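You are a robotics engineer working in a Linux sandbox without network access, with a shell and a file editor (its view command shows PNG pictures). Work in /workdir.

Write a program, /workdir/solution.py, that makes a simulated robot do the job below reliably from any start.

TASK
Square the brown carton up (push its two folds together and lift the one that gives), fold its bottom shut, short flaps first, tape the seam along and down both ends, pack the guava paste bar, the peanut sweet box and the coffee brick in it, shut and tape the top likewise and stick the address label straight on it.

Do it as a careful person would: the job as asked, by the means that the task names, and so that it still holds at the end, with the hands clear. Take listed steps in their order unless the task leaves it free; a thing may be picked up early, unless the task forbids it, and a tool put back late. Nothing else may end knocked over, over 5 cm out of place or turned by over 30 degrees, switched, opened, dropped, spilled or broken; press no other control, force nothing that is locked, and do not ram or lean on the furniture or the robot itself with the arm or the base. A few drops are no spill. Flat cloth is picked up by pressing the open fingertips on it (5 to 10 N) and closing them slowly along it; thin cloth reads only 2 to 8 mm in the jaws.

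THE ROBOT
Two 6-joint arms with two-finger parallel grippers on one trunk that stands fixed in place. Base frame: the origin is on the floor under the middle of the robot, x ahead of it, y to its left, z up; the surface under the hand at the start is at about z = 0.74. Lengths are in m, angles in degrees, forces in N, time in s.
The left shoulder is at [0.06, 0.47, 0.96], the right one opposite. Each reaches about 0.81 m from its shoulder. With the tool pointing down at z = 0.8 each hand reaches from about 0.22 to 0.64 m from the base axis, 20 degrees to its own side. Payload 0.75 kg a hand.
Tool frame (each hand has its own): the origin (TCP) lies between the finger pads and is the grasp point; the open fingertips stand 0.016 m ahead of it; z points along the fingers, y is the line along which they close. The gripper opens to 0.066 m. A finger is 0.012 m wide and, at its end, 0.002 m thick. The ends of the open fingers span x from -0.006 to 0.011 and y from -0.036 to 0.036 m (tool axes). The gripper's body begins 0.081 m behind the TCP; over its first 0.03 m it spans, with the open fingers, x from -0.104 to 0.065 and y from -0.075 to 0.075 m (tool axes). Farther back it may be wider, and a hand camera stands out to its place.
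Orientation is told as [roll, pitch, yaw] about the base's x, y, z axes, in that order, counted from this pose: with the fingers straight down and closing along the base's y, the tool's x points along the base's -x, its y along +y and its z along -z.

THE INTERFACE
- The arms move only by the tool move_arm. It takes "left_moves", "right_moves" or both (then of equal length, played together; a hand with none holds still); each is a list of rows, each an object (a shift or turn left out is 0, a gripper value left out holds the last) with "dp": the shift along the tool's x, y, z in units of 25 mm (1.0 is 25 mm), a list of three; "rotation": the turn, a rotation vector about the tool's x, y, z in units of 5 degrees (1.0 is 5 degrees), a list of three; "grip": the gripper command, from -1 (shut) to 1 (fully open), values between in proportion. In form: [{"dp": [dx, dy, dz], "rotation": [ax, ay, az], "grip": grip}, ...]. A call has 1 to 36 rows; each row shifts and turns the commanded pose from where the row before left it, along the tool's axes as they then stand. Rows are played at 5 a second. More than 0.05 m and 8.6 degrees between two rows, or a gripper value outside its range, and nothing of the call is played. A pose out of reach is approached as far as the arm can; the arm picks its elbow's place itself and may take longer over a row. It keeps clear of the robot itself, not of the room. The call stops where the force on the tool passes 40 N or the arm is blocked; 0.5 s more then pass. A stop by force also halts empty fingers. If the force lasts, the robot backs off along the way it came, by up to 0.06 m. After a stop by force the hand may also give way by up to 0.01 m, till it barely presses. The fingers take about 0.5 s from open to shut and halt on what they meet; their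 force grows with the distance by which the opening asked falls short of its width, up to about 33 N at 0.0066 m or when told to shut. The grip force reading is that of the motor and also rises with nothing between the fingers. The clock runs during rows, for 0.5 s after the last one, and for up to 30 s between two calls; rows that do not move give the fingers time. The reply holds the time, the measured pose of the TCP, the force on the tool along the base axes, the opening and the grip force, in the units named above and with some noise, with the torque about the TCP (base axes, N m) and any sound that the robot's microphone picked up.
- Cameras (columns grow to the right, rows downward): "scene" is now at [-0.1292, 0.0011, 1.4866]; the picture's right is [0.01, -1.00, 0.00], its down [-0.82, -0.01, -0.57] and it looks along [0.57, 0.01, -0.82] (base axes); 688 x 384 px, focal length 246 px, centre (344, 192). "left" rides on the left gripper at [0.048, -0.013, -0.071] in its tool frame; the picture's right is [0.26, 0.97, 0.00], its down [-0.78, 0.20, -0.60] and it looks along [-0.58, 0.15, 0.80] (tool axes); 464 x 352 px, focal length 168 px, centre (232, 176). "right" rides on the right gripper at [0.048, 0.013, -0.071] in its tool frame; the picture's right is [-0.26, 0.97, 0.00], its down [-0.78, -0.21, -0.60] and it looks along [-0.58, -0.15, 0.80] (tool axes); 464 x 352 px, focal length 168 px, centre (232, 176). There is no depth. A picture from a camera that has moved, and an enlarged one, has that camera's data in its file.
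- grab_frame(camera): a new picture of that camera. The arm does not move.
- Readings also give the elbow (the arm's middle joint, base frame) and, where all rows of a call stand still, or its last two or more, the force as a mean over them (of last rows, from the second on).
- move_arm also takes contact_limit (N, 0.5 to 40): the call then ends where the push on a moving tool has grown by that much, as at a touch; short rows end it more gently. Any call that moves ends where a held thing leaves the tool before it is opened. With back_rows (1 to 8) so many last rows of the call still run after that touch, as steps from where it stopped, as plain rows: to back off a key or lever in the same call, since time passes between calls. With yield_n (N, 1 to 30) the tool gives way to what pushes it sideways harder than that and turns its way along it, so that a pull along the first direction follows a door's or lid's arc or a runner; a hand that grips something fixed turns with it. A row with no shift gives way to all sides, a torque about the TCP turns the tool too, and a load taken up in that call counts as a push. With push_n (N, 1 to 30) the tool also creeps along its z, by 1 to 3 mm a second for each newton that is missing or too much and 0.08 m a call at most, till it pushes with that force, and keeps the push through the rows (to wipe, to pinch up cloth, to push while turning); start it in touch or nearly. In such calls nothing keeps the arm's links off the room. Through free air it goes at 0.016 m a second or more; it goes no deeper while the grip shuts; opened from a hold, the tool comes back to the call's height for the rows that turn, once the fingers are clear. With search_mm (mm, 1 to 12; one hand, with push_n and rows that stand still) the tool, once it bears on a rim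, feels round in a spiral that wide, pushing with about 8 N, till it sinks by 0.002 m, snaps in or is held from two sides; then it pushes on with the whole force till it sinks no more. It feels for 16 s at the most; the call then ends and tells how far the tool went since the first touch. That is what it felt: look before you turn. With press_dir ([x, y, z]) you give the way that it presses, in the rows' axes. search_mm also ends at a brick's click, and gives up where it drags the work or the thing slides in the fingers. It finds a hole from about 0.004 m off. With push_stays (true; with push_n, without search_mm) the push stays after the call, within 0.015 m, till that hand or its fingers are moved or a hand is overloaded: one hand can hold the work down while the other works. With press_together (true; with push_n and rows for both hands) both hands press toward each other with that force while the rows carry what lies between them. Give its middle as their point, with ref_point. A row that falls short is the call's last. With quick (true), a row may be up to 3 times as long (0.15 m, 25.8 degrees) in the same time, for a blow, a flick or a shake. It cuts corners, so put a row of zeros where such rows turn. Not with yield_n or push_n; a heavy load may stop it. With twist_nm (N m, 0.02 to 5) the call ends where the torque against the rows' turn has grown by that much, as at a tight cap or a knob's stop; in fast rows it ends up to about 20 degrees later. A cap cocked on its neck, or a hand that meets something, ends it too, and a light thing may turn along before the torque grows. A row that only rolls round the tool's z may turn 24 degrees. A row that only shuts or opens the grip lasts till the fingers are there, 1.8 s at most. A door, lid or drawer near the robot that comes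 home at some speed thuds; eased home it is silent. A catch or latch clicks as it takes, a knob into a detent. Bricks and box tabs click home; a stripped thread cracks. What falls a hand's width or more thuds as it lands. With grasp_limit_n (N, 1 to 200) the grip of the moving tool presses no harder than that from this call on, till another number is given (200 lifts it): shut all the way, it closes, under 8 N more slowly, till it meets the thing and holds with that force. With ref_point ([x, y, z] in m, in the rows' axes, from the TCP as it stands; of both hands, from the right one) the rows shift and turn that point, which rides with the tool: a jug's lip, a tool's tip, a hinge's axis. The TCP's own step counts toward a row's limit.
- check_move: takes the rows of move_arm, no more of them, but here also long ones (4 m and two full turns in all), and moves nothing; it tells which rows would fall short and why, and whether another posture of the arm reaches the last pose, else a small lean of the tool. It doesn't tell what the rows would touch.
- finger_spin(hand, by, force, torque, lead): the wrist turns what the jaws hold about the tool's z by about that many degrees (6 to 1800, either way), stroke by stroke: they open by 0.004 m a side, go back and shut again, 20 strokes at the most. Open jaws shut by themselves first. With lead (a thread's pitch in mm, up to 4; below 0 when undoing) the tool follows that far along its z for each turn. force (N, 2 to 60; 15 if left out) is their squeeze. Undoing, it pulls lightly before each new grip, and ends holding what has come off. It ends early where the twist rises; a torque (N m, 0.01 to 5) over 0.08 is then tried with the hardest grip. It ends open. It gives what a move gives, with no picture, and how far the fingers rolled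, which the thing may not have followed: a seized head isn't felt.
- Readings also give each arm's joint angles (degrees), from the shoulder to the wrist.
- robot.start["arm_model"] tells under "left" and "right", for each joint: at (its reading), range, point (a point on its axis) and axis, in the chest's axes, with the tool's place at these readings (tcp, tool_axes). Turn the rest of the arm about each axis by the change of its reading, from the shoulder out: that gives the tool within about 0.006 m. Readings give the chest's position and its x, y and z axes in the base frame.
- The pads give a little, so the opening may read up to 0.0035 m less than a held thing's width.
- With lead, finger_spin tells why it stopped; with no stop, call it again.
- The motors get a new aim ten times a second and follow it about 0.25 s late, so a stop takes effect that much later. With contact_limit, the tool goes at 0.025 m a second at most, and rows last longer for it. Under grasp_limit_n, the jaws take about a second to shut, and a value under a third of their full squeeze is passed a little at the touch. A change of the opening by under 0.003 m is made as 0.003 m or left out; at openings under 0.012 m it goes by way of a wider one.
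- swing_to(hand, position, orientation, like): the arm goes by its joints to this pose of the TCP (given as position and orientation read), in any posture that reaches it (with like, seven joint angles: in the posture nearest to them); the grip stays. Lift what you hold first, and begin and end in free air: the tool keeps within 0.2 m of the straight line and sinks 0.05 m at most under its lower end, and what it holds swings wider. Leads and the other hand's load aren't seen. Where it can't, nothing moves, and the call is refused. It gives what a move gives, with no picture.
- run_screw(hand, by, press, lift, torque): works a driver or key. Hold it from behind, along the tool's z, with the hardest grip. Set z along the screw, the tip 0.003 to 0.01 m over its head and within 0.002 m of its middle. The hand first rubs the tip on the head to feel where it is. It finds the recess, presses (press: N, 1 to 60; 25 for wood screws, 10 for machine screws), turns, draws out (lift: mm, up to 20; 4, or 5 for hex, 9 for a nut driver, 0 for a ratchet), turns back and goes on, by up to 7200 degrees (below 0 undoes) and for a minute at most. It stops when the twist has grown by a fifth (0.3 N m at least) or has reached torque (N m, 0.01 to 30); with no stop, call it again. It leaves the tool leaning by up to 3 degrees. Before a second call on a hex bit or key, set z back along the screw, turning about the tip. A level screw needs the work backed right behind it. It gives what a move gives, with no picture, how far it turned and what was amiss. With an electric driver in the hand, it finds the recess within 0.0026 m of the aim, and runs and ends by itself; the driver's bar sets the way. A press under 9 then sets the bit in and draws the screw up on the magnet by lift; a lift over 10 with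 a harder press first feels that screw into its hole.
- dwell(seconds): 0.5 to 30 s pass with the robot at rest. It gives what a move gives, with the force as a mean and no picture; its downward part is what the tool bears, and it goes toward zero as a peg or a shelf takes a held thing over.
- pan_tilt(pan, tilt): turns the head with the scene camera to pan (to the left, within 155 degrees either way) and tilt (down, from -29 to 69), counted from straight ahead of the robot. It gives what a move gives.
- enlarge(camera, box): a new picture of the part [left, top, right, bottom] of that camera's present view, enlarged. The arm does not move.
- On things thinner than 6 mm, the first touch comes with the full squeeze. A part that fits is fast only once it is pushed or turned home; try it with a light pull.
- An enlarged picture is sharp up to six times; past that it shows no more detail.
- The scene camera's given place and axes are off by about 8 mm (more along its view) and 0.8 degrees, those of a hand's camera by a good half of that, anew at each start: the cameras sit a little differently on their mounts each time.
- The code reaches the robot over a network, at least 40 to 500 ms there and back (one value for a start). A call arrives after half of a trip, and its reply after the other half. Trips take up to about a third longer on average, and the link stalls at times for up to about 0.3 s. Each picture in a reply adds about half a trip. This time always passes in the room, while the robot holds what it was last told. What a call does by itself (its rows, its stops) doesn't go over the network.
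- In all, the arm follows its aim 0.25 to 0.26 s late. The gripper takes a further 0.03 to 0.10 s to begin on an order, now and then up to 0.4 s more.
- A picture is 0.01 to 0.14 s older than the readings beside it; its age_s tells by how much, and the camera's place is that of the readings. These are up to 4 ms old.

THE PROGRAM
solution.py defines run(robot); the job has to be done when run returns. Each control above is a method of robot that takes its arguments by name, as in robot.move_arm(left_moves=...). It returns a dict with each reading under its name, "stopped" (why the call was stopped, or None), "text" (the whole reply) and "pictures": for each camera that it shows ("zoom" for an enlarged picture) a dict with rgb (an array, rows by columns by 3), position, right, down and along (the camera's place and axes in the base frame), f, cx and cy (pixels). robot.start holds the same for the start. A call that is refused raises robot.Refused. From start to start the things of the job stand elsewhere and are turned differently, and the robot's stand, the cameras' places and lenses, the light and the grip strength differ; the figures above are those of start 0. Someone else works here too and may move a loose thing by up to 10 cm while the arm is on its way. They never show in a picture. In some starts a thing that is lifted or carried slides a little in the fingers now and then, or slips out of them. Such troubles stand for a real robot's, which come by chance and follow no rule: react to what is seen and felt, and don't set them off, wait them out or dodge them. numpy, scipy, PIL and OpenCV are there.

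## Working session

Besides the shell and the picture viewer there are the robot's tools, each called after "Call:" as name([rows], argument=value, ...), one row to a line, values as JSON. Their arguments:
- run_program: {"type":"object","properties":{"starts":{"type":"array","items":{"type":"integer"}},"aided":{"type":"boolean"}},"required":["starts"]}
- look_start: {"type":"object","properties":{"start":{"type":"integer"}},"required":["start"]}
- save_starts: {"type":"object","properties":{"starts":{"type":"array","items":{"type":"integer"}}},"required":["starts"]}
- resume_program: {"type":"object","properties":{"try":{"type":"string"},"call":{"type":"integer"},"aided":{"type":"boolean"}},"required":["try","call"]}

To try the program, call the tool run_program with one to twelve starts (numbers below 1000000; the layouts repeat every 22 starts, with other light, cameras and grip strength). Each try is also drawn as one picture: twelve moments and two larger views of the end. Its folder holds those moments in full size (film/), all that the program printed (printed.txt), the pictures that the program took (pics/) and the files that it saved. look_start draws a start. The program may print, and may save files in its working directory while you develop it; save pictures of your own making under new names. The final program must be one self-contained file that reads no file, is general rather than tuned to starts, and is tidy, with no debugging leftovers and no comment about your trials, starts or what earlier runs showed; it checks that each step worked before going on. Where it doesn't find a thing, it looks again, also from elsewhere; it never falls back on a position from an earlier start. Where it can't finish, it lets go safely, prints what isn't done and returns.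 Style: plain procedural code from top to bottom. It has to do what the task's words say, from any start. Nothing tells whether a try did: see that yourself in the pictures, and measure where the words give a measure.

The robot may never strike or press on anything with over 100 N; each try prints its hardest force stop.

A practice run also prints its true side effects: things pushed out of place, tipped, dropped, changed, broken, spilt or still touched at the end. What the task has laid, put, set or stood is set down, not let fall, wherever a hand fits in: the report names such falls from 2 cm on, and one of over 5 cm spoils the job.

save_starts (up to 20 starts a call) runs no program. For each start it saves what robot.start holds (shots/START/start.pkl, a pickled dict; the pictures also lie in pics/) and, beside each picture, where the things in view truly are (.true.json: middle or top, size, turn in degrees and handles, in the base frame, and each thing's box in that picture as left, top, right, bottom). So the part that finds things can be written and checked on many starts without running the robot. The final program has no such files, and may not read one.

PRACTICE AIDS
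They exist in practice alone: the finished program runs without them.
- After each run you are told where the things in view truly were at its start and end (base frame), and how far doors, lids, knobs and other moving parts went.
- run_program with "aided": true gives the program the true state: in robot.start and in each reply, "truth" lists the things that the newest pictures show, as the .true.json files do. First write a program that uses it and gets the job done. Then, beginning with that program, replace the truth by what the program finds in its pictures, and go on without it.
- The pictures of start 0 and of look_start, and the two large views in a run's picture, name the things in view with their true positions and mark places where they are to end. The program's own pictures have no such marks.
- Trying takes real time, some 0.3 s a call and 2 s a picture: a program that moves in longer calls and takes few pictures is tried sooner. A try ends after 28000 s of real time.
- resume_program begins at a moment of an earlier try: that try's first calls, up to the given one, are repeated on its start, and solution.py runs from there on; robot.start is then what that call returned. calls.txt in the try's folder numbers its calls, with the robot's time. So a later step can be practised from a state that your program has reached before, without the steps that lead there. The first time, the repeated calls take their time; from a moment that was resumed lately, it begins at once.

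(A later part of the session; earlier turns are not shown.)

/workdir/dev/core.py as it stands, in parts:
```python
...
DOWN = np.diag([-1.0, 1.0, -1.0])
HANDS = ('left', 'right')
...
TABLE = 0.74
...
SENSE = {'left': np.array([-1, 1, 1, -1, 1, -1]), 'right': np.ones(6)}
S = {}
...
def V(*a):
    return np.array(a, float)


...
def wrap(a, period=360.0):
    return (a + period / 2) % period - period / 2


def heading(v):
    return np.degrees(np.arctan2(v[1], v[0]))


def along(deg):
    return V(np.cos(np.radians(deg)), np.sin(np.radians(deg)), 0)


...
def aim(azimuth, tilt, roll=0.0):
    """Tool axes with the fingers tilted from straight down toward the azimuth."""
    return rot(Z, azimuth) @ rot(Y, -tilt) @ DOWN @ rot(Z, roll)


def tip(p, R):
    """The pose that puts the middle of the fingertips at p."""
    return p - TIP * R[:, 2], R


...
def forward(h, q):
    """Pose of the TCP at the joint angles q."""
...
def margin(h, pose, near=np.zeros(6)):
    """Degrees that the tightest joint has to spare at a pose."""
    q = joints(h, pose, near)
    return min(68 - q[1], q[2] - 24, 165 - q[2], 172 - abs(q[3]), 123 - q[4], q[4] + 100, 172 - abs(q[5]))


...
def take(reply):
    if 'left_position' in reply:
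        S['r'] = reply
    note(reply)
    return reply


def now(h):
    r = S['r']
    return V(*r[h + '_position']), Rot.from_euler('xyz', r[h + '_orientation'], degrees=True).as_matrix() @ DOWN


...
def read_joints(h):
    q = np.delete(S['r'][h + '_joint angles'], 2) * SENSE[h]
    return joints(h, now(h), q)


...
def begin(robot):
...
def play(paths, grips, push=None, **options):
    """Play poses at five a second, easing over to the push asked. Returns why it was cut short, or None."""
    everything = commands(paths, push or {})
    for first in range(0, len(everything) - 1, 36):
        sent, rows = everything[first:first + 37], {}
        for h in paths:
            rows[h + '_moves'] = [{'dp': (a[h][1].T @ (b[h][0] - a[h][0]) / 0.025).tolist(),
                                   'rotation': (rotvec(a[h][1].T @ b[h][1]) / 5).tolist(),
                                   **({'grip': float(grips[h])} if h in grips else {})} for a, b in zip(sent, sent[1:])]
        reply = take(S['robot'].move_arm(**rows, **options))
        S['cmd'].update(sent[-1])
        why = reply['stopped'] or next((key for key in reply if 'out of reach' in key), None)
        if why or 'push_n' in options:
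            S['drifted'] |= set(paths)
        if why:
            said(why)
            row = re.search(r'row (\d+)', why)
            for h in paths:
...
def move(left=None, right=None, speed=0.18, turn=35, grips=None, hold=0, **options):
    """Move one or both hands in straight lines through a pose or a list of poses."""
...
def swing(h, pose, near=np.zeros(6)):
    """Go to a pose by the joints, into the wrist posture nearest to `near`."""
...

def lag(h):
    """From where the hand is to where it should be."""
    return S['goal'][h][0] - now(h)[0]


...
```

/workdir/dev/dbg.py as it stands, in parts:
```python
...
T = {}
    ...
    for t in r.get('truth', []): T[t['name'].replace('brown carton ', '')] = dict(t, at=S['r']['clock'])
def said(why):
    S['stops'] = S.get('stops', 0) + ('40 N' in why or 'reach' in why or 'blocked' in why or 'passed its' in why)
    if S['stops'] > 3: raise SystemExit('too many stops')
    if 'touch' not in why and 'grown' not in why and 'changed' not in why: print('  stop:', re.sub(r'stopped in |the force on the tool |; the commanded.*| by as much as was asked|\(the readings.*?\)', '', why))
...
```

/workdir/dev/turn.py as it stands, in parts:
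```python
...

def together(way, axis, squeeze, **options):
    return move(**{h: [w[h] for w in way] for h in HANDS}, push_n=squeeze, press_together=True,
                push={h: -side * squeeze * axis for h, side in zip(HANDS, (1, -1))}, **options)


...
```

View /tmp/m.png

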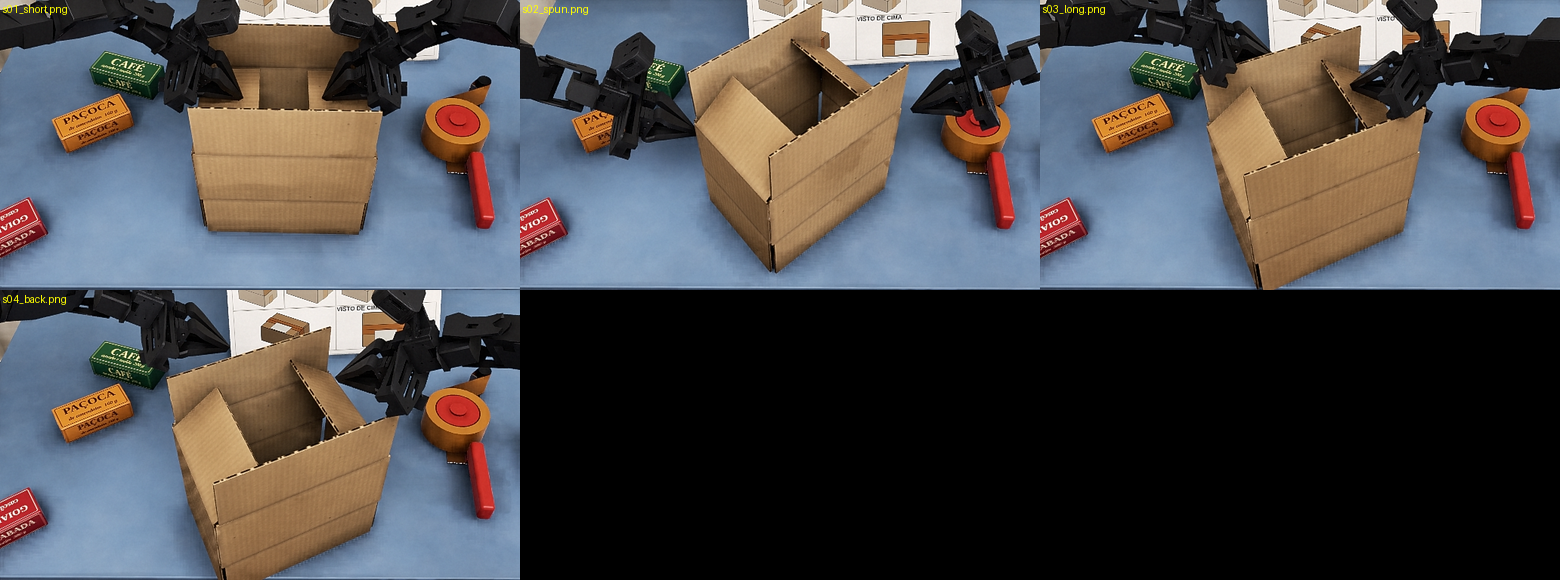

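```bash
cd /workdir/dev; cat > dry.py <<'E'
# python3 dry.py : dry-run ../solution.py, printing reach margins per move
import sys,pickle,collections
src=open('/workdir/solution.py').read()
exec(src)
st=pickle.load(open('/workdir/shots/5/start.pkl','rb'))
class Fake:
    start=st
    def reply(s):
        r=dict(S['r']); r['stopped']=None; r.pop('truth',None)
        for h in HANDS:
            p,R=S['goal'][h]; r[h+'_position']=list(p); r[h+'_orientation']=list(Rot.from_matrix(R@DOWN).as_euler('xyz',degrees=True)); r[h+'_joint angles']=list(np.insert(S['q'][h]*SENSE[h],2,0))
        return r
    def move_arm(s,**k):
        import traceback
        f=[f for f in traceback.extract_stack() if f.name not in ('play','move','go','shift','move_arm','grip','together','touch')][-1]
        out=[]
        for h,L in Q.items():
            L=np.array(L); i=L[:,0].argmin(); j=np.abs(np.diff(L[:,4])).max() if len(L)>1 else 0
            if L[i,0]<LIM or j>20 or np.abs(L[:,5]).min()<12 or ALL: out.append('%s m=%.0f q=%s q5min=%.0f dq4=%.0f'%(h[0],L[i,0],L[i,1:].round().astype(int),np.abs(L[:,5]).min(),j))
        if out: print(f.name,f.lineno,' | '.join(out))
        Q.clear(); return s.reply()
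    def swing_to(s,hand,position,orientation,like):
        q=np.delete(like,2)*SENSE[hand]; S['q'][hand]=q; S['goal'][hand]=forward(hand,q); print('swing',hand,q.round(),round(margin(hand,S['goal'][hand],q))); return s.reply()
    def __getattr__(s,n): return lambda **k: s.reply()
Q=collections.defaultdict(list); LIM=8; ALL=len(sys.argv)>1
def check_reach(h,pose,q): Q[h].append([margin(h,pose,q),*q])
def sh(*a,**k): pass
def snap(*a,**k): pass
def picture(*a): pass
def learn(*a): pass
def expect(*a): pass
DRY=True
begin(Fake()); main(S['robot'])
E
python3 - <<'E'
s=open('dbg.py').read()
s=s.replace("def said(why):\n","DRY=False\ndef expect(f):\n    if not f(): raise SystemExit('expect')\ndef said(why):\n    if 'reach' in why: print([(k,v) for k,v in S['r'].items() if 'reach' in k]); raise SystemExit('reach')\n")
s+='''def box_truth(default):
    if DRY: return default
    picture('scene'); t=T['brown carton'] if T['brown carton']['at']==S['r']['clock'] else None
    ts=[T[k] for k in ('left wall','right wall','back wall') if k in T and T[k]['at']==S['r']['clock']]
    if t is None:
        a=[T[k] for k in ('left wall','right wall')]; m=(V(*a[0]['centre'])+V(*a[1]['centre']))/2; return V(m[0],m[1],TABLE), wrap(heading(V(*a[0]['centre'])-m)-90,180)
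    yaw=wrap(t['yaw']+90-45,180)+45; c=V(*t['centre']); n=along(yaw)*np.sign((V(*ts[0]['centre'])-c)@along(yaw))
    return V(*(c+0.0867*n)[:2],TABLE), yaw
'''
open('dbg.py','w').write(s)
E
cat > flap.py <<'E'

# ---------------------------------------------------------------- flaps

def poke(p, azimuth, tilt, roll=0.0):
    return tip(p, aim(azimuth, tilt, roll))


def fold_short(m, yaw, rim):
    """Fold both short flaps in at once, far enough that they stay down. m is the middle of the carton on the table."""
    def hands(angle, r=0.045, lift=0.0):
        poses = {}
        for h, out in zip(HANDS, (yaw + 90, yaw - 90)):
            a, e = np.radians(angle), along(out)
            p = m + (0.122 - r * np.sin(a) + 0.005 * np.cos(a)) * e + (rim - 0.003 + r * np.cos(a) + 0.005 * np.sin(a) + lift) * Z
            poses[h] = poke(p, out + 180, np.interp(angle, (0, 90), (55, 38)))
        return poses
    def way(*angles):
        return {h: [hands(a)[h] for a in angles] for h in HANDS}
    move(**hands(-40, lift=0.03), grips={'left': -1, 'right': -1})
    move(**hands(-20), speed=0.05); learn(*HANDS)
    for a in ((0,15,30,45,60,75,90),(105,),(118,),(128,)):
        move(**way(*a), speed=0.05, hold=1); sh('fold%d'%a[-1],*HANDS,a=True)
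    take(S['robot'].dwell(seconds=6))
    move(**way(110, 95, 80, 65), speed=0.06)
    move(**{h: (p - 0.08 * R[:, 2], R) for h, (p, R) in hands(65).items()}); sh('free',a=True)


def carry(start, end, height):
    """Slide and turn the standing carton, with open jaws round two opposite corners."""
    def hands(t, out=0.003):
        m, yaw = (a + (b - a) * t for a, b in zip(start, end))
        poses = {}
        for h, side, azimuth, tilt in (('left', 1, 250 + 0.55 * yaw, 52), ('right', -1, 70 + 0.2 * yaw, 45)):
            n, e = side * along(yaw), side * along(yaw + 90)
            y = along(azimuth + 90)
            p = m + (0.0885 + out) * n + (0.1235 + out) * e - 0.033 * (abs(y @ n) * n + abs(y @ e) * e)
            poses[h] = poke(p + height * Z, azimuth, tilt)
        return poses
    move(**{h: [(p - d * R[:, 2], R) for d in (0.09, 0.02)] for h, (p, R) in hands(0, 0.01).items()}, grips={'left': 1, 'right': 1})
    move(**hands(0, 0.01), speed=0.05); learn(*HANDS)
    move(**{h: [hands(t)[h] for t in np.linspace(0, 1, 7)] for h in HANDS}, speed=0.06, hold=1); sh('carried',*HANDS,a=True); snap('carried')
    move(**{h: (p - 0.06 * R[:, 2], R) for h, (p, R) in hands(1, 0.01).items()})


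def fold_long(m, yaw, rim):
    def hands(angle, r=0.06, out=0.0):
        poses = {}
        for h, side, azimuth in (('left', 1, yaw + 200), ('right', -1, yaw)):
            a, n = np.radians(angle), side * along(yaw)
            p = m + (0.087 + out - r * np.sin(a) + 0.005 * np.cos(a)) * n + (rim + r * np.cos(a) + 0.005 * np.sin(a)) * Z
            poses[h] = poke(p, azimuth, 55)
        return poses
    def way(*angles):
        return {h: [hands(a)[h] for a in angles] for h in HANDS}
    move(**hands(0, out=0.04), grips={'left': -1, 'right': -1})
    move(**hands(0, out=0.015), speed=0.05); learn(*HANDS)
    for a in ((0,15,30,45),(60,75),(90,),(97,)):
        move(**way(*a), speed=0.06, hold=1); sh('fold%d'%a[-1],*HANDS,a=True)
    snap('long')
    take(S['robot'].dwell(seconds=15))
    move(**way(75, 60, 45, 30, 20), speed=0.06); sh('back',*HANDS,a=True)
    take(S['robot'].dwell(seconds=5)); snap('back'); sh('later',a=True)
E
cat > e15.py <<'E'
def main(robot):
    m=V(0.429,-0.003,0.74)
    for h,side in zip(HANDS,(1,-1)): swing(h,poke(V(0.42,side*0.2,1.05),-side*90,45))
    fold_short(m,-1,0.186)
    carry(box_truth((m,-1)),(V(0.43,0,0.74),65),0.165)
    m,yaw=box_truth((m,65)); print(m,yaw); expect(lambda:abs(yaw-65)<10)
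    fold_long(m,yaw,0.186)
E
cat core.py dbg.py flap.py e15.py > ../solution.py; python3 dry.py 1
```

```text
swing left [-18.   4.  95. -46.  70.  84.] 53
swing right [ 18.   4.  95.  46.  70. -84.] 53
fold_short 381 l m=54 q=[-21  14 102 -63  60 102] q5min=60 dq4=6 | r m=56 q=[  20   12  105   64   58 -102] q5min=58 dq4=7
fold_short 382 l m=52 q=[-22  16 102 -65  57 104] q5min=57 dq4=1 | r m=54 q=[  22   14  105   66   56 -105] q5min=56 dq4=1
fold_short 384 l m=44 q=[-35  24  88 -40  52  77] q5min=52 dq4=2 | r m=45 q=[ 35  23  90  40  50 -76] q5min=50 dq4=2
fold_short 384 l m=43 q=[-35  25  89 -41  51  78] q5min=51 dq4=1 | r m=45 q=[ 35  23  91  41  49 -77] q5min=49 dq4=1
fold_short 384 l m=42 q=[-35  26  90 -42  50  80] q5min=50 dq4=1 | r m=44 q=[ 35  24  93  42  48 -79] q5min=48 dq4=1
fold_short 384 l m=42 q=[-35  26  91 -43  49  81] q5min=49 dq4=0 | r m=44 q=[ 34  24  94  43  47 -81] q5min=47 dq4=0
fold_short 386 l m=42 q=[-35  26  90 -42  50  80] q5min=50 dq4=4 | r m=44 q=[ 35  24  93  43  48 -79] q5min=48 dq4=4
fold_short 387 l m=49 q=[-31  19  91 -45  55  82] q5min=55 dq4=1 | r m=51 q=[ 31  17  94  46  54 -81] q5min=54 dq4=1
carry 401 l m=25 q=[-19  43  65 -53  80 104] q5min=68 dq4=2 | r m=36 q=[ 32 -11 129  51  34 -74] q5min=25 dq4=7
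carry 402 l m=24 q=[-21  44  65 -54  78 105] q5min=78 dq4=0 | r m=40 q=[ 39   4 125  66  24 -87] q5min=23 dq4=2
carry 403 l m=25 q=[-22  43  67 -54  77 105] q5min=28 dq4=5 | r m=41 q=[ 27  27  92  54  47 -89] q5min=23 dq4=1
carry 404 l m=35 q=[-31  -2 130 -77  34 105] q5min=31 dq4=6 | r m=45 q=[ 24  23  94  52  50 -89] q5min=50 dq4=1
[ 0.429 -0.003  0.74 ] 65
fold_long 417 l m=41 q=[-22  27  81 -59  66  96] q5min=40 dq4=4 | r m=42 q=[ 38  -3 123  72  23 -87] q5min=23 dq4=5
fold_long 418 l m=41 q=[-23  27  81 -59  65  95] q5min=64 dq4=0 | r m=43 q=[ 39  -2 122  71  22 -86] q5min=22 dq4=1
fold_long 420 l m=40 q=[-32  28  81 -60  57  92] q5min=57 dq4=0 | r m=48 q=[ 41   2 117  69  21 -82] q5min=19 dq4=1
fold_long 420 l m=37 q=[-34  31  83 -63  54  95] q5min=54 dq4=1 | r m=51 q=[ 45  17 106  75  17 -87] q5min=17 dq4=3
fold_long 420 l m=36 q=[-35  32  83 -64  52  97] q5min=52 dq4=1 | r m=49 q=[ 45  19 106  83  16 -94] q5min=16 dq4=4
fold_long 420 l m=35 q=[-35  33  84 -65  52  98] q5min=52 dq4=0 | r m=48 q=[ 45  20 106  87  16 -99] q5min=16 dq4=0
fold_long 423 l m=36 q=[-34  32  83 -64  53  96] q5min=53 dq4=1 | r m=50 q=[ 45  18 106  81  17 -93] q5min=17 dq4=6
```

```bash
cd /workdir/dev; sed -i 's/p - 0.06 \* R\[:, 2\], R) for h, (p, R) in hands(1/p - 0.09 * R[:, 2], R) for h, (p, R) in hands(1/' flap.py; cat core.py dbg.py flap.py e15.py > ../solution.py
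```

```text
(no output)
```

Call:
resume_program(try="040_start5", call=40, aided=true)

```text
start 5: the program ran to its end; ended at 107 s after 19 calls; force stops 0; side effects: none; picture: runs/042_start5/film.png
truly, at the start (base frame, m): brown carton middle [0.386, 0.149, 0.742], turned -90.0 degrees; guava paste bar middle [0.328, 0.419, 0.759], turned 126.0 degrees; brown carton inside top [0.342, 0.149, 0.828], turned -90.0 degrees; peanut sweet box middle [0.555, 0.333, 0.759], turned -58.0 degrees; coffee brick middle [0.679, 0.294, 0.761], turned -110.0 degrees; address label middle [0.41, -0.486, 0.815], turned -89.0 degrees; brown carton left wall middle [0.386, 0.184, 0.749], turned to 2.0 degrees (shut 90.0, open 0.0); brown carton left top flap middle [0.476, 0.185, 0.749], turned to 0.0 degrees (shut 90.0, open 0.0); brown carton left bottom flap middle [0.296, 0.184, 0.749], turned to 0.0 degrees (shut 90.0, open 0.0); brown carton back bottom flap middle [0.293, -0.021, 0.752], turned to 0.0 degrees (shut 90.0, open 0.0); brown carton front top flap middle [0.48, 0.149, 0.742], turned to 0.0 degrees (shut 90.0, open 0.0); brown carton back wall middle [0.387, -0.021, 0.752], turned to 178.0 degrees (shut 90.0, open 0.0); brown carton front bottom flap middle [0.293, 0.148, 0.742], turned to 0.0 degrees (shut 90.0, open 0.0); brown carton back top flap middle [0.481, -0.02, 0.752], turned to 0.0 degrees (shut 90.0, open 0.0)
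truly, at the end (base frame, m): brown carton middle [0.361, -0.056, 0.876], turned -38.0 degrees; guava paste bar middle [0.328, 0.419, 0.759], turned 126.0 degrees; brown carton inside top [0.414, 0.012, 0.921], turned -38.0 degrees; peanut sweet box middle [0.555, 0.333, 0.759], turned -58.0 degrees; coffee brick middle [0.679, 0.294, 0.761], turned -110.0 degrees; address label middle [0.41, -0.486, 0.815], turned -89.0 degrees; brown carton left bottom flap middle [0.353, 0.058, 0.936], turned to 72.9 degrees (shut 90.0, open 0.0); brown carton left wall middle [0.322, 0.085, 0.876], turned to 87.2 degrees (shut 90.0, open 0.0); brown carton right bottom flap middle [0.483, -0.039, 0.939], turned to 68.2 degrees (shut 90.0, open 0.0); brown carton right wall middle [0.514, -0.065, 0.876], turned to 87.2 degrees (shut 90.0, open 0.0); brown carton back bottom flap middle [0.475, 0.076, 0.97], turned to -1.4 degrees (shut 90.0, open 0.0); brown carton front bottom flap middle [0.36, -0.057, 0.97], turned to -1.9 degrees (shut 90.0, open 0.0); brown carton back wall middle [0.474, 0.075, 0.876], turned to 92.8 degrees (shut 90.0, open 0.0); brown carton left top flap middle [0.322, 0.085, 0.787], turned to 0.0 degrees (shut 90.0, open 0.0); brown carton right top flap middle [0.514, -0.066, 0.787], turned to -0.1 degrees (shut 90.0, open 0.0); red tape gun middle [0.495, -0.309, 0.769], turned -5.0 degrees
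truly, parts that move: brown carton left wall turns from 90 (shut) to 0 (open) degrees: 2 at the start, 2 to 92 on the way, 87.2 at the end; brown carton left top flap turns from 90 (shut) to 0 (open) degrees: 0 at the start, 0 to 0 on the way, 0 at the end; brown carton left bottom flap turns from 90 (shut) to 0 (open) degrees: 0 at the start, 0 to 123.7 on the way, 72.9 at the end; brown carton back bottom flap turns from 90 (shut) to 0 (open) degrees: 0 at the start, -3.5 to 0 on the way, -1.4 at the end; brown carton front top flap turns from 90 (shut) to 0 (open) degrees: 0 at the start, -0.1 to 6.8 on the way, -0.1 at the end; brown carton back wall turns from 90 (shut) to 0 (open) degrees: 178 at the start, 88 to 178 on the way, 92.8 at the end; brown carton front bottom flap turns from 90 (shut) to 0 (open) degrees: 0 at the start, -4.9 to 1 on the way, -1.9 at the end; brown carton back top flap turns from 90 (shut) to 0 (open) degrees: 0 at the start, -4.6 to 0.6 on the way, 0.4 at the end
fold90 86s |l 441 88 952 lag -10,-4,-12 F-4,7,6 |r 441 -93 950 lag -13,4,-10 F-3,-5,7 fbf=1 lbf=66 rbf=64 btf=-2 ftf=3 lw=92 rw=92 br[339, -5, 876] -91.0
fold105 87s |l 434 83 937 lag -3,1,-9 F2,0,9 |r 434 -89 937 lag -7,-1,-8 F2,1,8 fbf=1 lbf=91 rbf=85 btf=-5 ftf=7 lw=91 rw=91 br[333, -5, 876] -91.0
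fold118 88s |l 430 81 927 lag 0,5,-9 F1,-2,7 |r 430 -90 925 lag -3,-3,-6 F0,2,7 fbf=1 lbf=107 rbf=103 ftf=2 lw=91 rw=91 br[340, -5, 876] -91.0
fold128 90s |l 427 83 919 lag 4,7,-7 F1,-3,6 |r 428 -90 918 lag -1,-6,-7 F1,2,8 fbf=1 lbf=120 rbf=113 ftf=2 lw=91 rw=91 br[340, -5, 876] -91.0
free 99s  fbf=1 lbf=73 rbf=68 ftf=2 lw=91 rw=91 br[340, -4, 876] -91.0
carried 105s |l 373 127 915 lag -9,-9,-1 F6,3,-3 |r 494 -144 911 lag -13,19,5 F-6,-10,1 bbf=-4 fbf=-5 lbf=73 rbf=68 lw=86 rw=86 br[375, -58, 876] -37.0
[0.4144 0.0123 0.74  ] 52.0
ABORT SystemExit('expect') [('main', 430), ('expect', 313)]
```

```bash
cd /workdir/dev; tail -3 ../runs/042_start5/calls.txt; python3 - <<'E'
s=open('core.py').read()
s=s.replace('''def lag(h):''','''def arrive(*hands, within=0.003):
    """In free air: make good what the hands still miss of their aim."""
    for _ in range(3):
        if max(np.linalg.norm(lag(h)) for h in hands) < within:
            return
        learn(*hands)
        move(**{h: S['goal'][h] for h in hands}, hold=1)


def lag(h):''')
open('core.py','w').write(s)
s=open('flap.py').read()
s=s.replace("speed=0.06, hold=1); sh('carried',*HANDS,a=True); snap('carried')","speed=0.06, hold=1); sh('carried',*HANDS,a=True); arrive(*HANDS); sh('arrived',*HANDS,a=True); snap('carried')")
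open('flap.py','w').write(s)
E
cat > e15.py <<'E'
def main(robot):
    m=V(0.429,-0.003,0.74)
    carry(box_truth((m,52)),(V(0.43,0,0.74),68),0.165)
    m,yaw=box_truth((m,65)); print(m,yaw); expect(lambda:abs(yaw-65)<10)
    fold_long(m,yaw,0.186)
E
cat core.py dbg.py flap.py e15.py > ../solution.py
```

```text
57 105.2 s enlarge
58 106.4 s move_arm
59 106.5 s grab_frame
```

Call:
resume_program(try="042_start5", call=59, aided=true)

```text
start 5: the program ran to its end; ended at 145 s after 20 calls; force stops 0; side effects: yd carton back bottom is still touched; yd carton front bottom is still touched; picture: runs/043_start5/film.png
truly, at the start (base frame, m): brown carton middle [0.386, 0.149, 0.742], turned -90.0 degrees; guava paste bar middle [0.328, 0.419, 0.759], turned 126.0 degrees; brown carton inside top [0.342, 0.149, 0.828], turned -90.0 degrees; peanut sweet box middle [0.555, 0.333, 0.759], turned -58.0 degrees; coffee brick middle [0.679, 0.294, 0.761], turned -110.0 degrees; address label middle [0.41, -0.486, 0.815], turned -89.0 degrees; brown carton left wall middle [0.386, 0.184, 0.749], turned to 2.0 degrees (shut 90.0, open 0.0); brown carton left top flap middle [0.476, 0.185, 0.749], turned to 0.0 degrees (shut 90.0, open 0.0); brown carton left bottom flap middle [0.296, 0.184, 0.749], turned to 0.0 degrees (shut 90.0, open 0.0); brown carton back bottom flap middle [0.293, -0.021, 0.752], turned to 0.0 degrees (shut 90.0, open 0.0); brown carton front top flap middle [0.48, 0.149, 0.742], turned to 0.0 degrees (shut 90.0, open 0.0); brown carton back wall middle [0.387, -0.021, 0.752], turned to 178.0 degrees (shut 90.0, open 0.0); brown carton front bottom flap middle [0.293, 0.148, 0.742], turned to 0.0 degrees (shut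 90.0, open 0.0); brown carton back top flap middle [0.481, -0.02, 0.752], turned to 0.0 degrees (shut 90.0, open 0.0)
truly, at the end (base frame, m): brown carton middle [0.425, -0.034, 0.876], turned -26.0 degrees; guava paste bar middle [0.328, 0.419, 0.759], turned 126.0 degrees; brown carton inside top [0.463, 0.044, 0.921], turned -26.0 degrees; peanut sweet box middle [0.555, 0.333, 0.759], turned -58.0 degrees; coffee brick middle [0.679, 0.294, 0.761], turned -110.0 degrees; address label middle [0.41, -0.486, 0.815], turned -89.0 degrees; brown carton back bottom flap middle [0.5, 0.12, 0.97], turned to 3.2 degrees (shut 90.0, open 0.0); brown carton front bottom flap middle [0.426, -0.032, 0.97], turned to 3.8 degrees (shut 90.0, open 0.0); brown carton back wall middle [0.501, 0.122, 0.876], turned to 89.9 degrees (shut 90.0, open 0.0); brown carton right bottom flap middle [0.536, 0.008, 0.939], turned to 68.4 degrees (shut 90.0, open 0.0); brown carton left bottom flap middle [0.391, 0.079, 0.936], turned to 72.9 degrees (shut 90.0, open 0.0); brown carton right wall middle [0.572, -0.01, 0.876], turned to 90.1 degrees (shut 90.0, open 0.0); brown carton front top flap middle [0.425, -0.034, 0.783], turned to -0.0 degrees (shut 90.0, open 0.0); brown carton back top flap middle [0.501, 0.121, 0.783], turned to 0.7 degrees (shut 90.0, open 0.0); brown carton left wall middle [0.354, 0.098, 0.876], turned to 90.1 degrees (shut 90.0, open 0.0); brown carton right top flap middle [0.572, -0.01, 0.787], turned to -0.1 degrees (shut 90.0, open 0.0)
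truly, parts that move: brown carton left wall turns from 90 (shut) to 0 (open) degrees: 2 at the start, 2 to 92 on the way, 90.1 at the end; brown carton left top flap turns from 90 (shut) to 0 (open) degrees: 0 at the start, 0 to 0 on the way, 0 at the end; brown carton left bottom flap turns from 90 (shut) to 0 (open) degrees: 0 at the start, 0 to 123.7 on the way, 72.9 at the end; brown carton back bottom flap turns from 90 (shut) to 0 (open) degrees: 0 at the start, -3.5 to 5.7 on the way, 3.2 at the end; brown carton front top flap turns from 90 (shut) to 0 (open) degrees: 0 at the start, -1 to 6.8 on the way, -0 at the end; brown carton back wall turns from 90 (shut) to 0 (open) degrees: 178 at the start, 88 to 178 on the way, 89.9 at the end; brown carton front bottom flap turns from 90 (shut) to 0 (open) degrees: 0 at the start, -4.9 to 7.1 on the way, 3.8 at the end; brown carton back top flap turns from 90 (shut) to 0 (open) degrees: 0 at the start, -4.6 to 3.6 on the way, 0.7 at the end
carried 111s |l 358 118 915 lag 2,-3,-1 F6,-3,-4 |r 485 -126 915 lag 0,3,1 F-8,-4,1 bbf=-1 fbf=-2 lbf=73 rbf=68 lw=87 rw=87 in[427, 5, 921] -28.0
arrived 114s |l 359 114 918 lag 0,1,-3 F-4,4,1 |r 486 -121 915 lag -1,-2,1 F4,1,1 bbf=-1 fbf=-2 lbf=73 rbf=68 lw=87 rw=87 in[432, 5, 921] -25.0
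[0.4316 0.0046 0.74  ] 65.0
fold45 121s |l 494 100 982 lag -41,-40,-1 F6,12,4 |r 416 -64 979 lag -10,14,2 F-11,-19,4 bbf=6 fbf=7 lbf=73 rbf=68 btf=4 lw=90 rw=90 in[449, 22, 921] -24.0
  stop: row 5 (left hand): the arm was blocked (hand on something outside)
fold75 122s |l 511 112 966 lag 0,0,0 F0,1,-2 |r 428 -58 953 lag 0,0,0 F5,4,-4 bbf=4 fbf=3 lbf=73 rbf=68 btf=1 lw=90 rw=90 in[458, 36, 921] -26.0
  stop: row 9 (left hand): the arm was blocked (hand on something outside)
fold90 124s |l 520 117 966 lag 0,0,0 F-1,0,0 |r 436 -52 958 lag 0,0,0 F4,2,-0 bbf=3 fbf=3 lbf=73 rbf=68 btf=2 ftf=-1 lw=90 rw=90 in[463, 43, 921] -26.0
  stop: row 10 (left hand): the arm was blocked (hand on something outside)
fold97 127s |l 523 119 961 lag 0,0,0 F-5,3,-0 |r 437 -50 946 lag 0,0,0 F-1,-1,-1 bbf=3 fbf=2 lbf=73 rbf=68 btf=2 lw=90 rw=90 in[464, 45, 921] -26.0
ABORT SystemExit('too many stops') [('main', 438), ('fold_long', 432), ('move', 236), ('play', 207), ('said', 326)]
```

```bash
cd /workdir/dev
cat ../runs/033_start5/printed.txt ../runs/032_start5/printed.txt | cut -c1-200 | head -30
```

```text
arc72 20s |l 420 135 753 lag 0,3,11 F-6,9,0 |r 417 -134 910 lag 0,-9,3 F6,-1,2 fbf=2 lw=73 in[368, 7, 833] -91.0
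press 24s |l 417 137 753 lag 3,2,13 F3,3,-1 |r 422 -85 910 lag -7,-16,5 F1,-0,14 fbf=1 lw=96 in[371, 5, 833] -92.0
104 28s |r 410 -35 901 lag 10,-6,15 F-4,-5,4 fbf=1 lw=122 in[351, -19, 828] -91.0
125 37s |r 427 24 880 lag -7,7,-2 F-2,-5,4 fbf=1 lw=135 in[362, 2, 828] -89.0
back 40s |r 422 -70 924 lag -2,2,-3 F6,8,1 fbf=1 lw=101 in[359, 0, 828] -90.0
free 41s |r 426 -96 980 lag -5,8,0 F1,0,-4 fbf=1 lw=93 in[359, 0, 828] -90.0
clamp 48s |l 405 138 836 lag -1,5,2 F-3,7,1 w59.1 |r 403 -130 837 lag 1,-5,-0 F-5,-7,2 w59.1 lw=92 rw=92 in[359, 0, 828] -90.0
high 50s |l 420 127 936 lag 11,13,0 F0,-1,-4 w59.1 |r 420 -127 930 lag 10,-12,2 F-5,-1,3 w59.1 lw=85 rw=85 in[362, 9, 828] -89.0
pitched 54s |l 430 129 928 lag 6,11,2 F-5,3,4 w58.7 |r 430 -133 933 lag 0,-6,-3 F2,-2,4 w58.4 lw=82 rw=82 in[346, 17, 828] -90.0
yawed 59s |l 323 73 930 lag -12,-3,0 F0,0,-6 w58.7 |r 546 -68 928 lag 3,-2,2 F-6,-8,4 w58.7 ftf=1 lw=80 rw=80 in[372, -64, 829] -35.0
{'left': array([ -43.2679,   24.9521,  132.311 , -141.0227,   71.9554,   75.9296]), 'right': array([ 21.2317,  60.2053,  54.8404,  94.8054,  79.8363, -25.4732])}
low 61s |l 325 73 877 lag -14,-3,0 F-6,3,6 w58.7 |r 562 -74 921 lag -12,4,-44 F-2,-8,26 w55.4 ftf=2 rtf=3 lw=74 rw=74 in[374, -64, 832] -34.0
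  !reach right [ 0.5686 -0.0786  0.877 ] [ 20.  71.  43.  94.  81. -24.]
  stop: right hand out of reach, approached as far as the arm can
free 64s  ftf=1 lw=48 in[303, -47, 828] -29.0
touch 10s |l 388 280 756 lag -2,0,4 F-3,7,13 |r 416 -137 765 lag -2,-3,6 F-8,-11,8 lw=2 in[342, 152, 830] -90.0
arc36 16s |l 398 272 755 lag -7,-6,5 F-8,21,16 |r 412 -98 855 lag -8,0,3 F-1,-14,1 lw=36 in[350, 144, 830] -90.0
arc50 17s |l 396 231 755 lag 0,7,6 F-4,9,2 |r 394 -77 882 lag 4,-13,2 F0,-4,-1 lw=57 in[346, 103, 830] -92.0
arc62 19s |l 408 175 754 lag 2,6,9 F-5,8,2 |r 406 -112 899 lag 1,-9,3 F5,-1,1 fbf=2 lw=66 in[359, 46, 831] -91.0
arc72 20s |l 420 134 753 lag 1,4,11 F-5,9,2 |r 417 -134 910 lag -0,-9,3 F6,-1,2 fbf=1 lw=74 in[371, 6, 833] -91.0
90 21s |l 420 141 752 lag 0,-2,14 F2,4,0 |r 427 -100 914 lag -11,-1,1 F-3,-8,3 fbf=1 lw=88 in[377, 9, 835] -91.0
press 24s |l 416 135 753 lag 4,4,13 F0,3,-1 |r 420 -83 909 lag -4,-18,6 F2,-1,14 fbf=1 lw=98 in[372, 2, 833] -91.0
alone 26s |r 419 -83 907 lag -3,-18,8 F2,-1,12 fbf=1 lw=97 in[371, 4, 828] -91.0
104 28s |r 409 -36 899 lag 9,-4,17 F-4,-5,3 fbf=1 lw=124 in[354, -23, 828] -91.0
125 30s |r 422 11 889 lag -4,5,1 F-6,-10,1 fbf=1 lw=130 in[362, 1, 828] -89.0
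back 32s |r 421 -68 924 lag -3,1,-4 F6,8,2 fbf=1 lw=101 in[360, -1, 828] -89.0
free 34s |r 422 -87 981 lag -4,1,-0 F1,2,-4 fbf=1 lw=73 in[360, -1, 828] -89.0
```

```bash
cd /workdir/dev; cat > e16.py <<'E'
def main(robot):
    m=V(0.429,-0.004,0.74); yaw=-1; rim=0.186
    for h,side in zip(HANDS,(1,-1)): swing(h,poke(V(0.42,side*0.2,1.05),-side*90,45))
    def hands(angle, r=0.047, lift=0.0):
        poses = {}
        for h, out in zip(HANDS, (yaw + 90, yaw - 90)):
            a, e = np.radians(angle), along(out)
            p = m + (0.122 - r * np.sin(a) + 0.005 * np.cos(a)) * e + (rim - 0.003 + r * np.cos(a) + 0.005 * np.sin(a) + lift) * Z
            poses[h] = poke(p, out + 180, np.interp(angle, (0, 90,135), (55, 38,29)))
        return poses
    def way(*angles):
        return {h: [hands(a)[h] for a in angles] for h in HANDS}
    move(**hands(-40, lift=0.03), grips={'left': -1, 'right': -1})
    move(**hands(-20), speed=0.05); learn(*HANDS)
    move(**way(0,15,30,45,60,75,90), speed=0.05, hold=1); sh('90',*HANDS,a=True); learn(*HANDS)
    for top,t in ((120,1),(120,20),(135,1),(135,8),(150,1),(150,10),(150,25)):
        move(**way(*np.linspace(90,top,4)), speed=0.05, hold=1); take(robot.dwell(seconds=t)); picture('scene'); sh('%d %d'%(top,t),*HANDS,a=True)
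        move(**way(*np.linspace(top,50,5)), speed=0.08, hold=2); sh('   rest',a=True)
    take(robot.dwell(seconds=25)); picture('scene'); sh('later',a=True)
    move(**{h: (p - 0.08 * R[:, 2], R) for h, (p, R) in hands(50).items()})
E
cat core.py dbg.py flap.py e16.py > ../solution.py; python3 dry.py
```

```text
swing left [-18.   4.  95. -46.  70.  84.] 53
swing right [ 18.   4.  95.  46.  70. -84.] 53
```

Call:
resume_program(try="040_start5", call=40, aided=true)

```text
start 5: the program ran to its end; ended at 220 s after 36 calls; force stops 0; side effects: none; picture: runs/044_start5/film.png
truly, at the start (base frame, m): brown carton middle [0.386, 0.149, 0.742], turned -90.0 degrees; guava paste bar middle [0.328, 0.419, 0.759], turned 126.0 degrees; brown carton inside top [0.342, 0.149, 0.828], turned -90.0 degrees; peanut sweet box middle [0.555, 0.333, 0.759], turned -58.0 degrees; coffee brick middle [0.679, 0.294, 0.761], turned -110.0 degrees; address label middle [0.41, -0.486, 0.815], turned -89.0 degrees; brown carton left wall middle [0.386, 0.184, 0.749], turned to 2.0 degrees (shut 90.0, open 0.0); brown carton left top flap middle [0.476, 0.185, 0.749], turned to 0.0 degrees (shut 90.0, open 0.0); brown carton left bottom flap middle [0.296, 0.184, 0.749], turned to 0.0 degrees (shut 90.0, open 0.0); brown carton back bottom flap middle [0.293, -0.021, 0.752], turned to 0.0 degrees (shut 90.0, open 0.0); brown carton front top flap middle [0.48, 0.149, 0.742], turned to 0.0 degrees (shut 90.0, open 0.0); brown carton back wall middle [0.387, -0.021, 0.752], turned to 178.0 degrees (shut 90.0, open 0.0); brown carton front bottom flap middle [0.293, 0.148, 0.742], turned to 0.0 degrees (shut 90.0, open 0.0); brown carton back top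 flap middle [0.481, -0.02, 0.752], turned to 0.0 degrees (shut 90.0, open 0.0)
truly, at the end (base frame, m): brown carton middle [0.338, -0.004, 0.876], turned -92.0 degrees; guava paste bar middle [0.328, 0.419, 0.759], turned 126.0 degrees; brown carton inside top [0.425, -0.008, 0.921], turned -92.0 degrees; peanut sweet box middle [0.555, 0.333, 0.759], turned -58.0 degrees; coffee brick middle [0.679, 0.294, 0.761], turned -110.0 degrees; address label middle [0.41, -0.486, 0.815], turned -89.0 degrees; brown carton right bottom flap middle [0.422, -0.086, 0.928], turned to 83.0 degrees (shut 90.0, open 0.0); brown carton left bottom flap middle [0.428, 0.072, 0.928], turned to 83.6 degrees (shut 90.0, open 0.0); brown carton left wall middle [0.43, 0.115, 0.876], turned to 90.4 degrees (shut 90.0, open 0.0); brown carton right wall middle [0.421, -0.129, 0.876], turned to 90.4 degrees (shut 90.0, open 0.0); brown carton back bottom flap middle [0.512, -0.009, 0.97], turned to 0.5 degrees (shut 90.0, open 0.0); brown carton front bottom flap middle [0.339, -0.004, 0.97], turned to 0.7 degrees (shut 90.0, open 0.0); brown carton back wall middle [0.512, -0.009, 0.876], turned to 89.6 degrees (shut 90.0, open 0.0); brown carton left top flap middle [0.43, 0.115, 0.787], turned to 0.0 degrees (shut 90.0, open 0.0); brown carton right top flap middle [0.42, -0.129, 0.787], turned to -0.1 degrees (shut 90.0, open 0.0); brown carton front top flap middle [0.34, -0.004, 0.783], turned to 2.0 degrees (shut 90.0, open 0.0)
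truly, parts that move: brown carton left wall turns from 90 (shut) to 0 (open) degrees: 2 at the start, 2 to 92.2 on the way, 90.4 at the end; brown carton left top flap turns from 90 (shut) to 0 (open) degrees: 0 at the start, 0 to 0 on the way, 0 at the end; brown carton left bottom flap turns from 90 (shut) to 0 (open) degrees: 0 at the start, 0 to 137.7 on the way, 83.6 at the end; brown carton back bottom flap turns from 90 (shut) to 0 (open) degrees: 0 at the start, 0 to 0.5 on the way, 0.5 at the end; brown carton front top flap turns from 90 (shut) to 0 (open) degrees: 0 at the start, 0 to 3.8 on the way, 2 at the end; brown carton back wall turns from 90 (shut) to 0 (open) degrees: 178 at the start, 87.8 to 178 on the way, 89.6 at the end; brown carton front bottom flap turns from 90 (shut) to 0 (open) degrees: 0 at the start, 0 to 1 on the way, 0.7 at the end; brown carton back top flap turns from 90 (shut) to 0 (open) degrees: 0 at the start, -2.6 to 2.4 on the way, -0.7 at the end
90 86s |l 440 84 950 lag -10,-3,-10 F-6,7,5 |r 439 -90 950 lag -11,2,-10 F-5,-5,5 fbf=1 lbf=70 rbf=66 btf=-3 ftf=3 lw=91 rw=91 br[338, -5, 876] -91.0
120 1 89s |l 418 72 914 lag 12,11,3 F-6,2,3 |r 416 -84 915 lag 12,-7,2 F-3,-2,3 fbf=1 lbf=120 rbf=115 ftf=4 lw=92 rw=92 br[335, -5, 876] -92.0
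   rest 91s  fbf=1 lbf=67 rbf=63 ftf=2 lw=92 rw=92 br[336, -4, 876] -92.0
120 20 114s |l 419 73 911 lag 11,10,6 F-2,-1,3 |r 417 -84 914 lag 10,-7,3 F-1,-0,3 fbf=1 lbf=124 rbf=116 btf=2 lw=92 rw=92 br[338, -5, 876] -92.0
   rest 116s  fbf=1 lbf=75 rbf=70 btf=2 lw=92 rw=92 br[338, -4, 876] -92.0
135 1 121s |l 418 79 902 lag 13,10,5 F-6,3,2 |r 416 -91 903 lag 11,-5,4 F-5,-3,3 fbf=1 lbf=137 rbf=132 btf=2 lw=91 rw=91 br[339, -4, 876] -92.0
   rest 124s  fbf=1 lbf=80 rbf=77 btf=2 lw=91 rw=91 br[339, -4, 876] -92.0
135 8 135s |l 417 78 902 lag 13,11,5 F-3,-0,2 |r 416 -91 904 lag 12,-6,3 F-3,-1,3 fbf=1 lbf=137 rbf=131 btf=2 lw=91 rw=91 br[340, -5, 876] -92.0
   rest 138s  fbf=1 lbf=83 rbf=79 btf=2 lw=91 rw=91 br[340, -5, 876] -92.0
150 1 142s |l 416 79 902 lag 15,19,-3 F7,-12,14 |r 412 -93 900 lag 16,-12,-2 F4,8,12 lbf=138 rbf=136 btf=1 ftf=1 lw=91 rw=91 br[339, -4, 876] -92.0
   rest 145s  lbf=84 rbf=82 ftf=2 lw=91 rw=91 br[339, -4, 876] -92.0
150 10 158s |l 414 78 902 lag 16,19,-3 F5,-10,12 |r 410 -93 899 lag 17,-12,-1 F2,7,10 lbf=138 rbf=137 btf=-1 ftf=3 lw=91 rw=91 br[337, -5, 876] -92.0
   rest 161s  lbf=84 rbf=83 ftf=2 lw=91 rw=91 br[338, -5, 876] -92.0
150 25 190s |l 413 78 901 lag 18,20,-3 F4,-10,11 |r 410 -94 900 lag 17,-11,-1 F-1,5,10 lbf=138 rbf=137 btf=-2 ftf=3 lw=90 rw=90 br[336, -5, 876] -92.0
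   rest 192s  lbf=84 rbf=83 ftf=2 lw=90 rw=90 br[338, -4, 876] -92.0
later 218s  lbf=84 rbf=83 ftf=2 lw=90 rw=90 br[338, -4, 876] -92.0
```

```bash
cd /workdir/dev; tail -1 ../runs/044_start5/calls.txt
python3 - <<'E'
s=open('flap.py').read()
s=s.replace("""    for a in ((0,15,30,45),(60,75),(90,),(97,)):
        move(**way(*a), speed=0.06, hold=1); sh('fold%d'%a[-1],*HANDS,a=True)
""","""    for a in ((0,15,25),(35,),(45,),(60,75),(90,),(100,)):
        move(**way(*a), speed=0.05, hold=2); sh('fold%d'%a[-1],*HANDS,a=True); expect(lambda:max(np.linalg.norm(lag(h)) for h in HANDS)<0.035)
""")
open('flap.py','w').write(s)
E
cat > e15.py <<'E'
def main(robot):
    m=V(0.429,-0.003,0.74)
    carry(box_truth((m,0)),(V(0.43,0,0.74),72),0.165)
    m,yaw=box_truth((m,65)); print(m,yaw); expect(lambda:abs(yaw-65)<10)
    fold_long(m,yaw,0.186)
E
cat core.py dbg.py flap.py e15.py > ../solution.py
```

```text
76 219.5 s move_arm
```

Call:
resume_program(try="044_start5", call=76, aided=true)

```text
start 5: the program ran to its end; ended at 240 s after 15 calls; force stops 0; side effects: yd carton back bottom is still touched; yd carton front bottom is still touched; picture: runs/045_start5/film.png
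truly, at the start (base frame, m): brown carton middle [0.386, 0.149, 0.742], turned -90.0 degrees; guava paste bar middle [0.328, 0.419, 0.759], turned 126.0 degrees; brown carton inside top [0.342, 0.149, 0.828], turned -90.0 degrees; peanut sweet box middle [0.555, 0.333, 0.759], turned -58.0 degrees; coffee brick middle [0.679, 0.294, 0.761], turned -110.0 degrees; address label middle [0.41, -0.486, 0.815], turned -89.0 degrees; brown carton left wall middle [0.386, 0.184, 0.749], turned to 2.0 degrees (shut 90.0, open 0.0); brown carton left top flap middle [0.476, 0.185, 0.749], turned to 0.0 degrees (shut 90.0, open 0.0); brown carton left bottom flap middle [0.296, 0.184, 0.749], turned to 0.0 degrees (shut 90.0, open 0.0); brown carton back bottom flap middle [0.293, -0.021, 0.752], turned to 0.0 degrees (shut 90.0, open 0.0); brown carton front top flap middle [0.48, 0.149, 0.742], turned to 0.0 degrees (shut 90.0, open 0.0); brown carton back wall middle [0.387, -0.021, 0.752], turned to 178.0 degrees (shut 90.0, open 0.0); brown carton front bottom flap middle [0.293, 0.148, 0.742], turned to 0.0 degrees (shut 90.0, open 0.0); brown carton back top flap middle [0.481, -0.02, 0.752], turned to 0.0 degrees (shut 90.0, open 0.0)
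truly, at the end (base frame, m): brown carton middle [0.368, -0.05, 0.876], turned -30.0 degrees; guava paste bar middle [0.328, 0.419, 0.759], turned 126.0 degrees; brown carton inside top [0.411, 0.025, 0.921], turned -30.0 degrees; peanut sweet box middle [0.555, 0.333, 0.759], turned -58.0 degrees; coffee brick middle [0.679, 0.294, 0.761], turned -110.0 degrees; address label middle [0.41, -0.486, 0.815], turned -89.0 degrees; brown carton back bottom flap middle [0.449, 0.089, 0.968], turned to 17.1 degrees (shut 90.0, open 0.0); brown carton front bottom flap middle [0.377, -0.035, 0.967], turned to 23.8 degrees (shut 90.0, open 0.0); brown carton back wall middle [0.456, 0.1, 0.876], turned to 90.5 degrees (shut 90.0, open 0.0); brown carton right bottom flap middle [0.48, -0.015, 0.928], turned to 82.9 degrees (shut 90.0, open 0.0); brown carton left bottom flap middle [0.343, 0.064, 0.927], turned to 84.6 degrees (shut 90.0, open 0.0); brown carton right wall middle [0.517, -0.036, 0.876], turned to 89.5 degrees (shut 90.0, open 0.0); brown carton left wall middle [0.306, 0.086, 0.876], turned to 89.5 degrees (shut 90.0, open 0.0); brown carton back top flap middle [0.453, 0.096, 0.783], turned to 5.6 degrees (shut 90.0, open 0.0); brown carton front top flap middle [0.368, -0.05, 0.783], turned to 0.7 degrees (shut 90.0, open 0.0); brown carton left top flap middle [0.306, 0.086, 0.786], turned to -0.0 degrees (shut 90.0, open 0.0)
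truly, parts that move: brown carton left wall turns from 90 (shut) to 0 (open) degrees: 2 at the start, 2 to 92.2 on the way, 89.5 at the end; brown carton left top flap turns from 90 (shut) to 0 (open) degrees: 0 at the start, 0 to 0 on the way, -0 at the end; brown carton left bottom flap turns from 90 (shut) to 0 (open) degrees: 0 at the start, 0 to 137.7 on the way, 84.6 at the end; brown carton back bottom flap turns from 90 (shut) to 0 (open) degrees: 0 at the start, -0.9 to 17.1 on the way, 17.1 at the end; brown carton front top flap turns from 90 (shut) to 0 (open) degrees: 0 at the start, 0 to 3.8 on the way, 0.7 at the end; brown carton back wall turns from 90 (shut) to 0 (open) degrees: 178 at the start, 87.8 to 178 on the way, 90.5 at the end; brown carton front bottom flap turns from 90 (shut) to 0 (open) degrees: 0 at the start, -0.8 to 23.8 on the way, 23.8 at the end; brown carton back top flap turns from 90 (shut) to 0 (open) degrees: 0 at the start, -2.6 to 5.6 on the way, 5.6 at the end
carried 227s |l 357 114 916 lag -5,-3,-2 F6,0,-2 |r 506 -148 913 lag -14,28,3 F-3,-7,1 lbf=84 rbf=83 lw=88 rw=88 br[379, -74, 876] -31.0
  stop: row 2 (right hand): the arm was blocked (hand on something outside)
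arrived 229s |l 354 116 915 lag 0,0,0 F-2,3,-1 |r 511 -141 915 lag 0,0,0 F-5,-2,-0 lbf=84 rbf=83 lw=88 rw=88 br[381, -71, 876] -29.0
[0.3942 0.0177 0.74  ] 57.0
fold25 237s |l 448 99 991 lag -14,-13,1 F12,-1,-0 |r 357 -42 1008 lag -6,-7,-17 F-6,-10,3 bbf=9 fbf=14 lbf=84 rbf=82 btf=2 lw=89 rw=89 in[407, 21, 922] -30.0
fold35 238s |l 446 96 985 lag -18,-19,2 F8,3,1 |r 364 -33 1007 lag -7,-7,-20 F-5,-9,4 bbf=11 fbf=22 lbf=84 rbf=82 btf=2 lw=90 rw=90 in[408, 20, 921] -30.0
fold45 240s |l 449 96 981 lag -25,-25,-0 F5,7,4 |r 369 -28 1003 lag -8,-6,-22 F-6,-11,6 bbf=17 fbf=24 lbf=85 rbf=83 btf=6 lw=90 rw=90 in[411, 25, 921] -30.0
ABORT SystemExit('expect') [('main', 438), ('fold_long', 429), ('expect', 322)]
```

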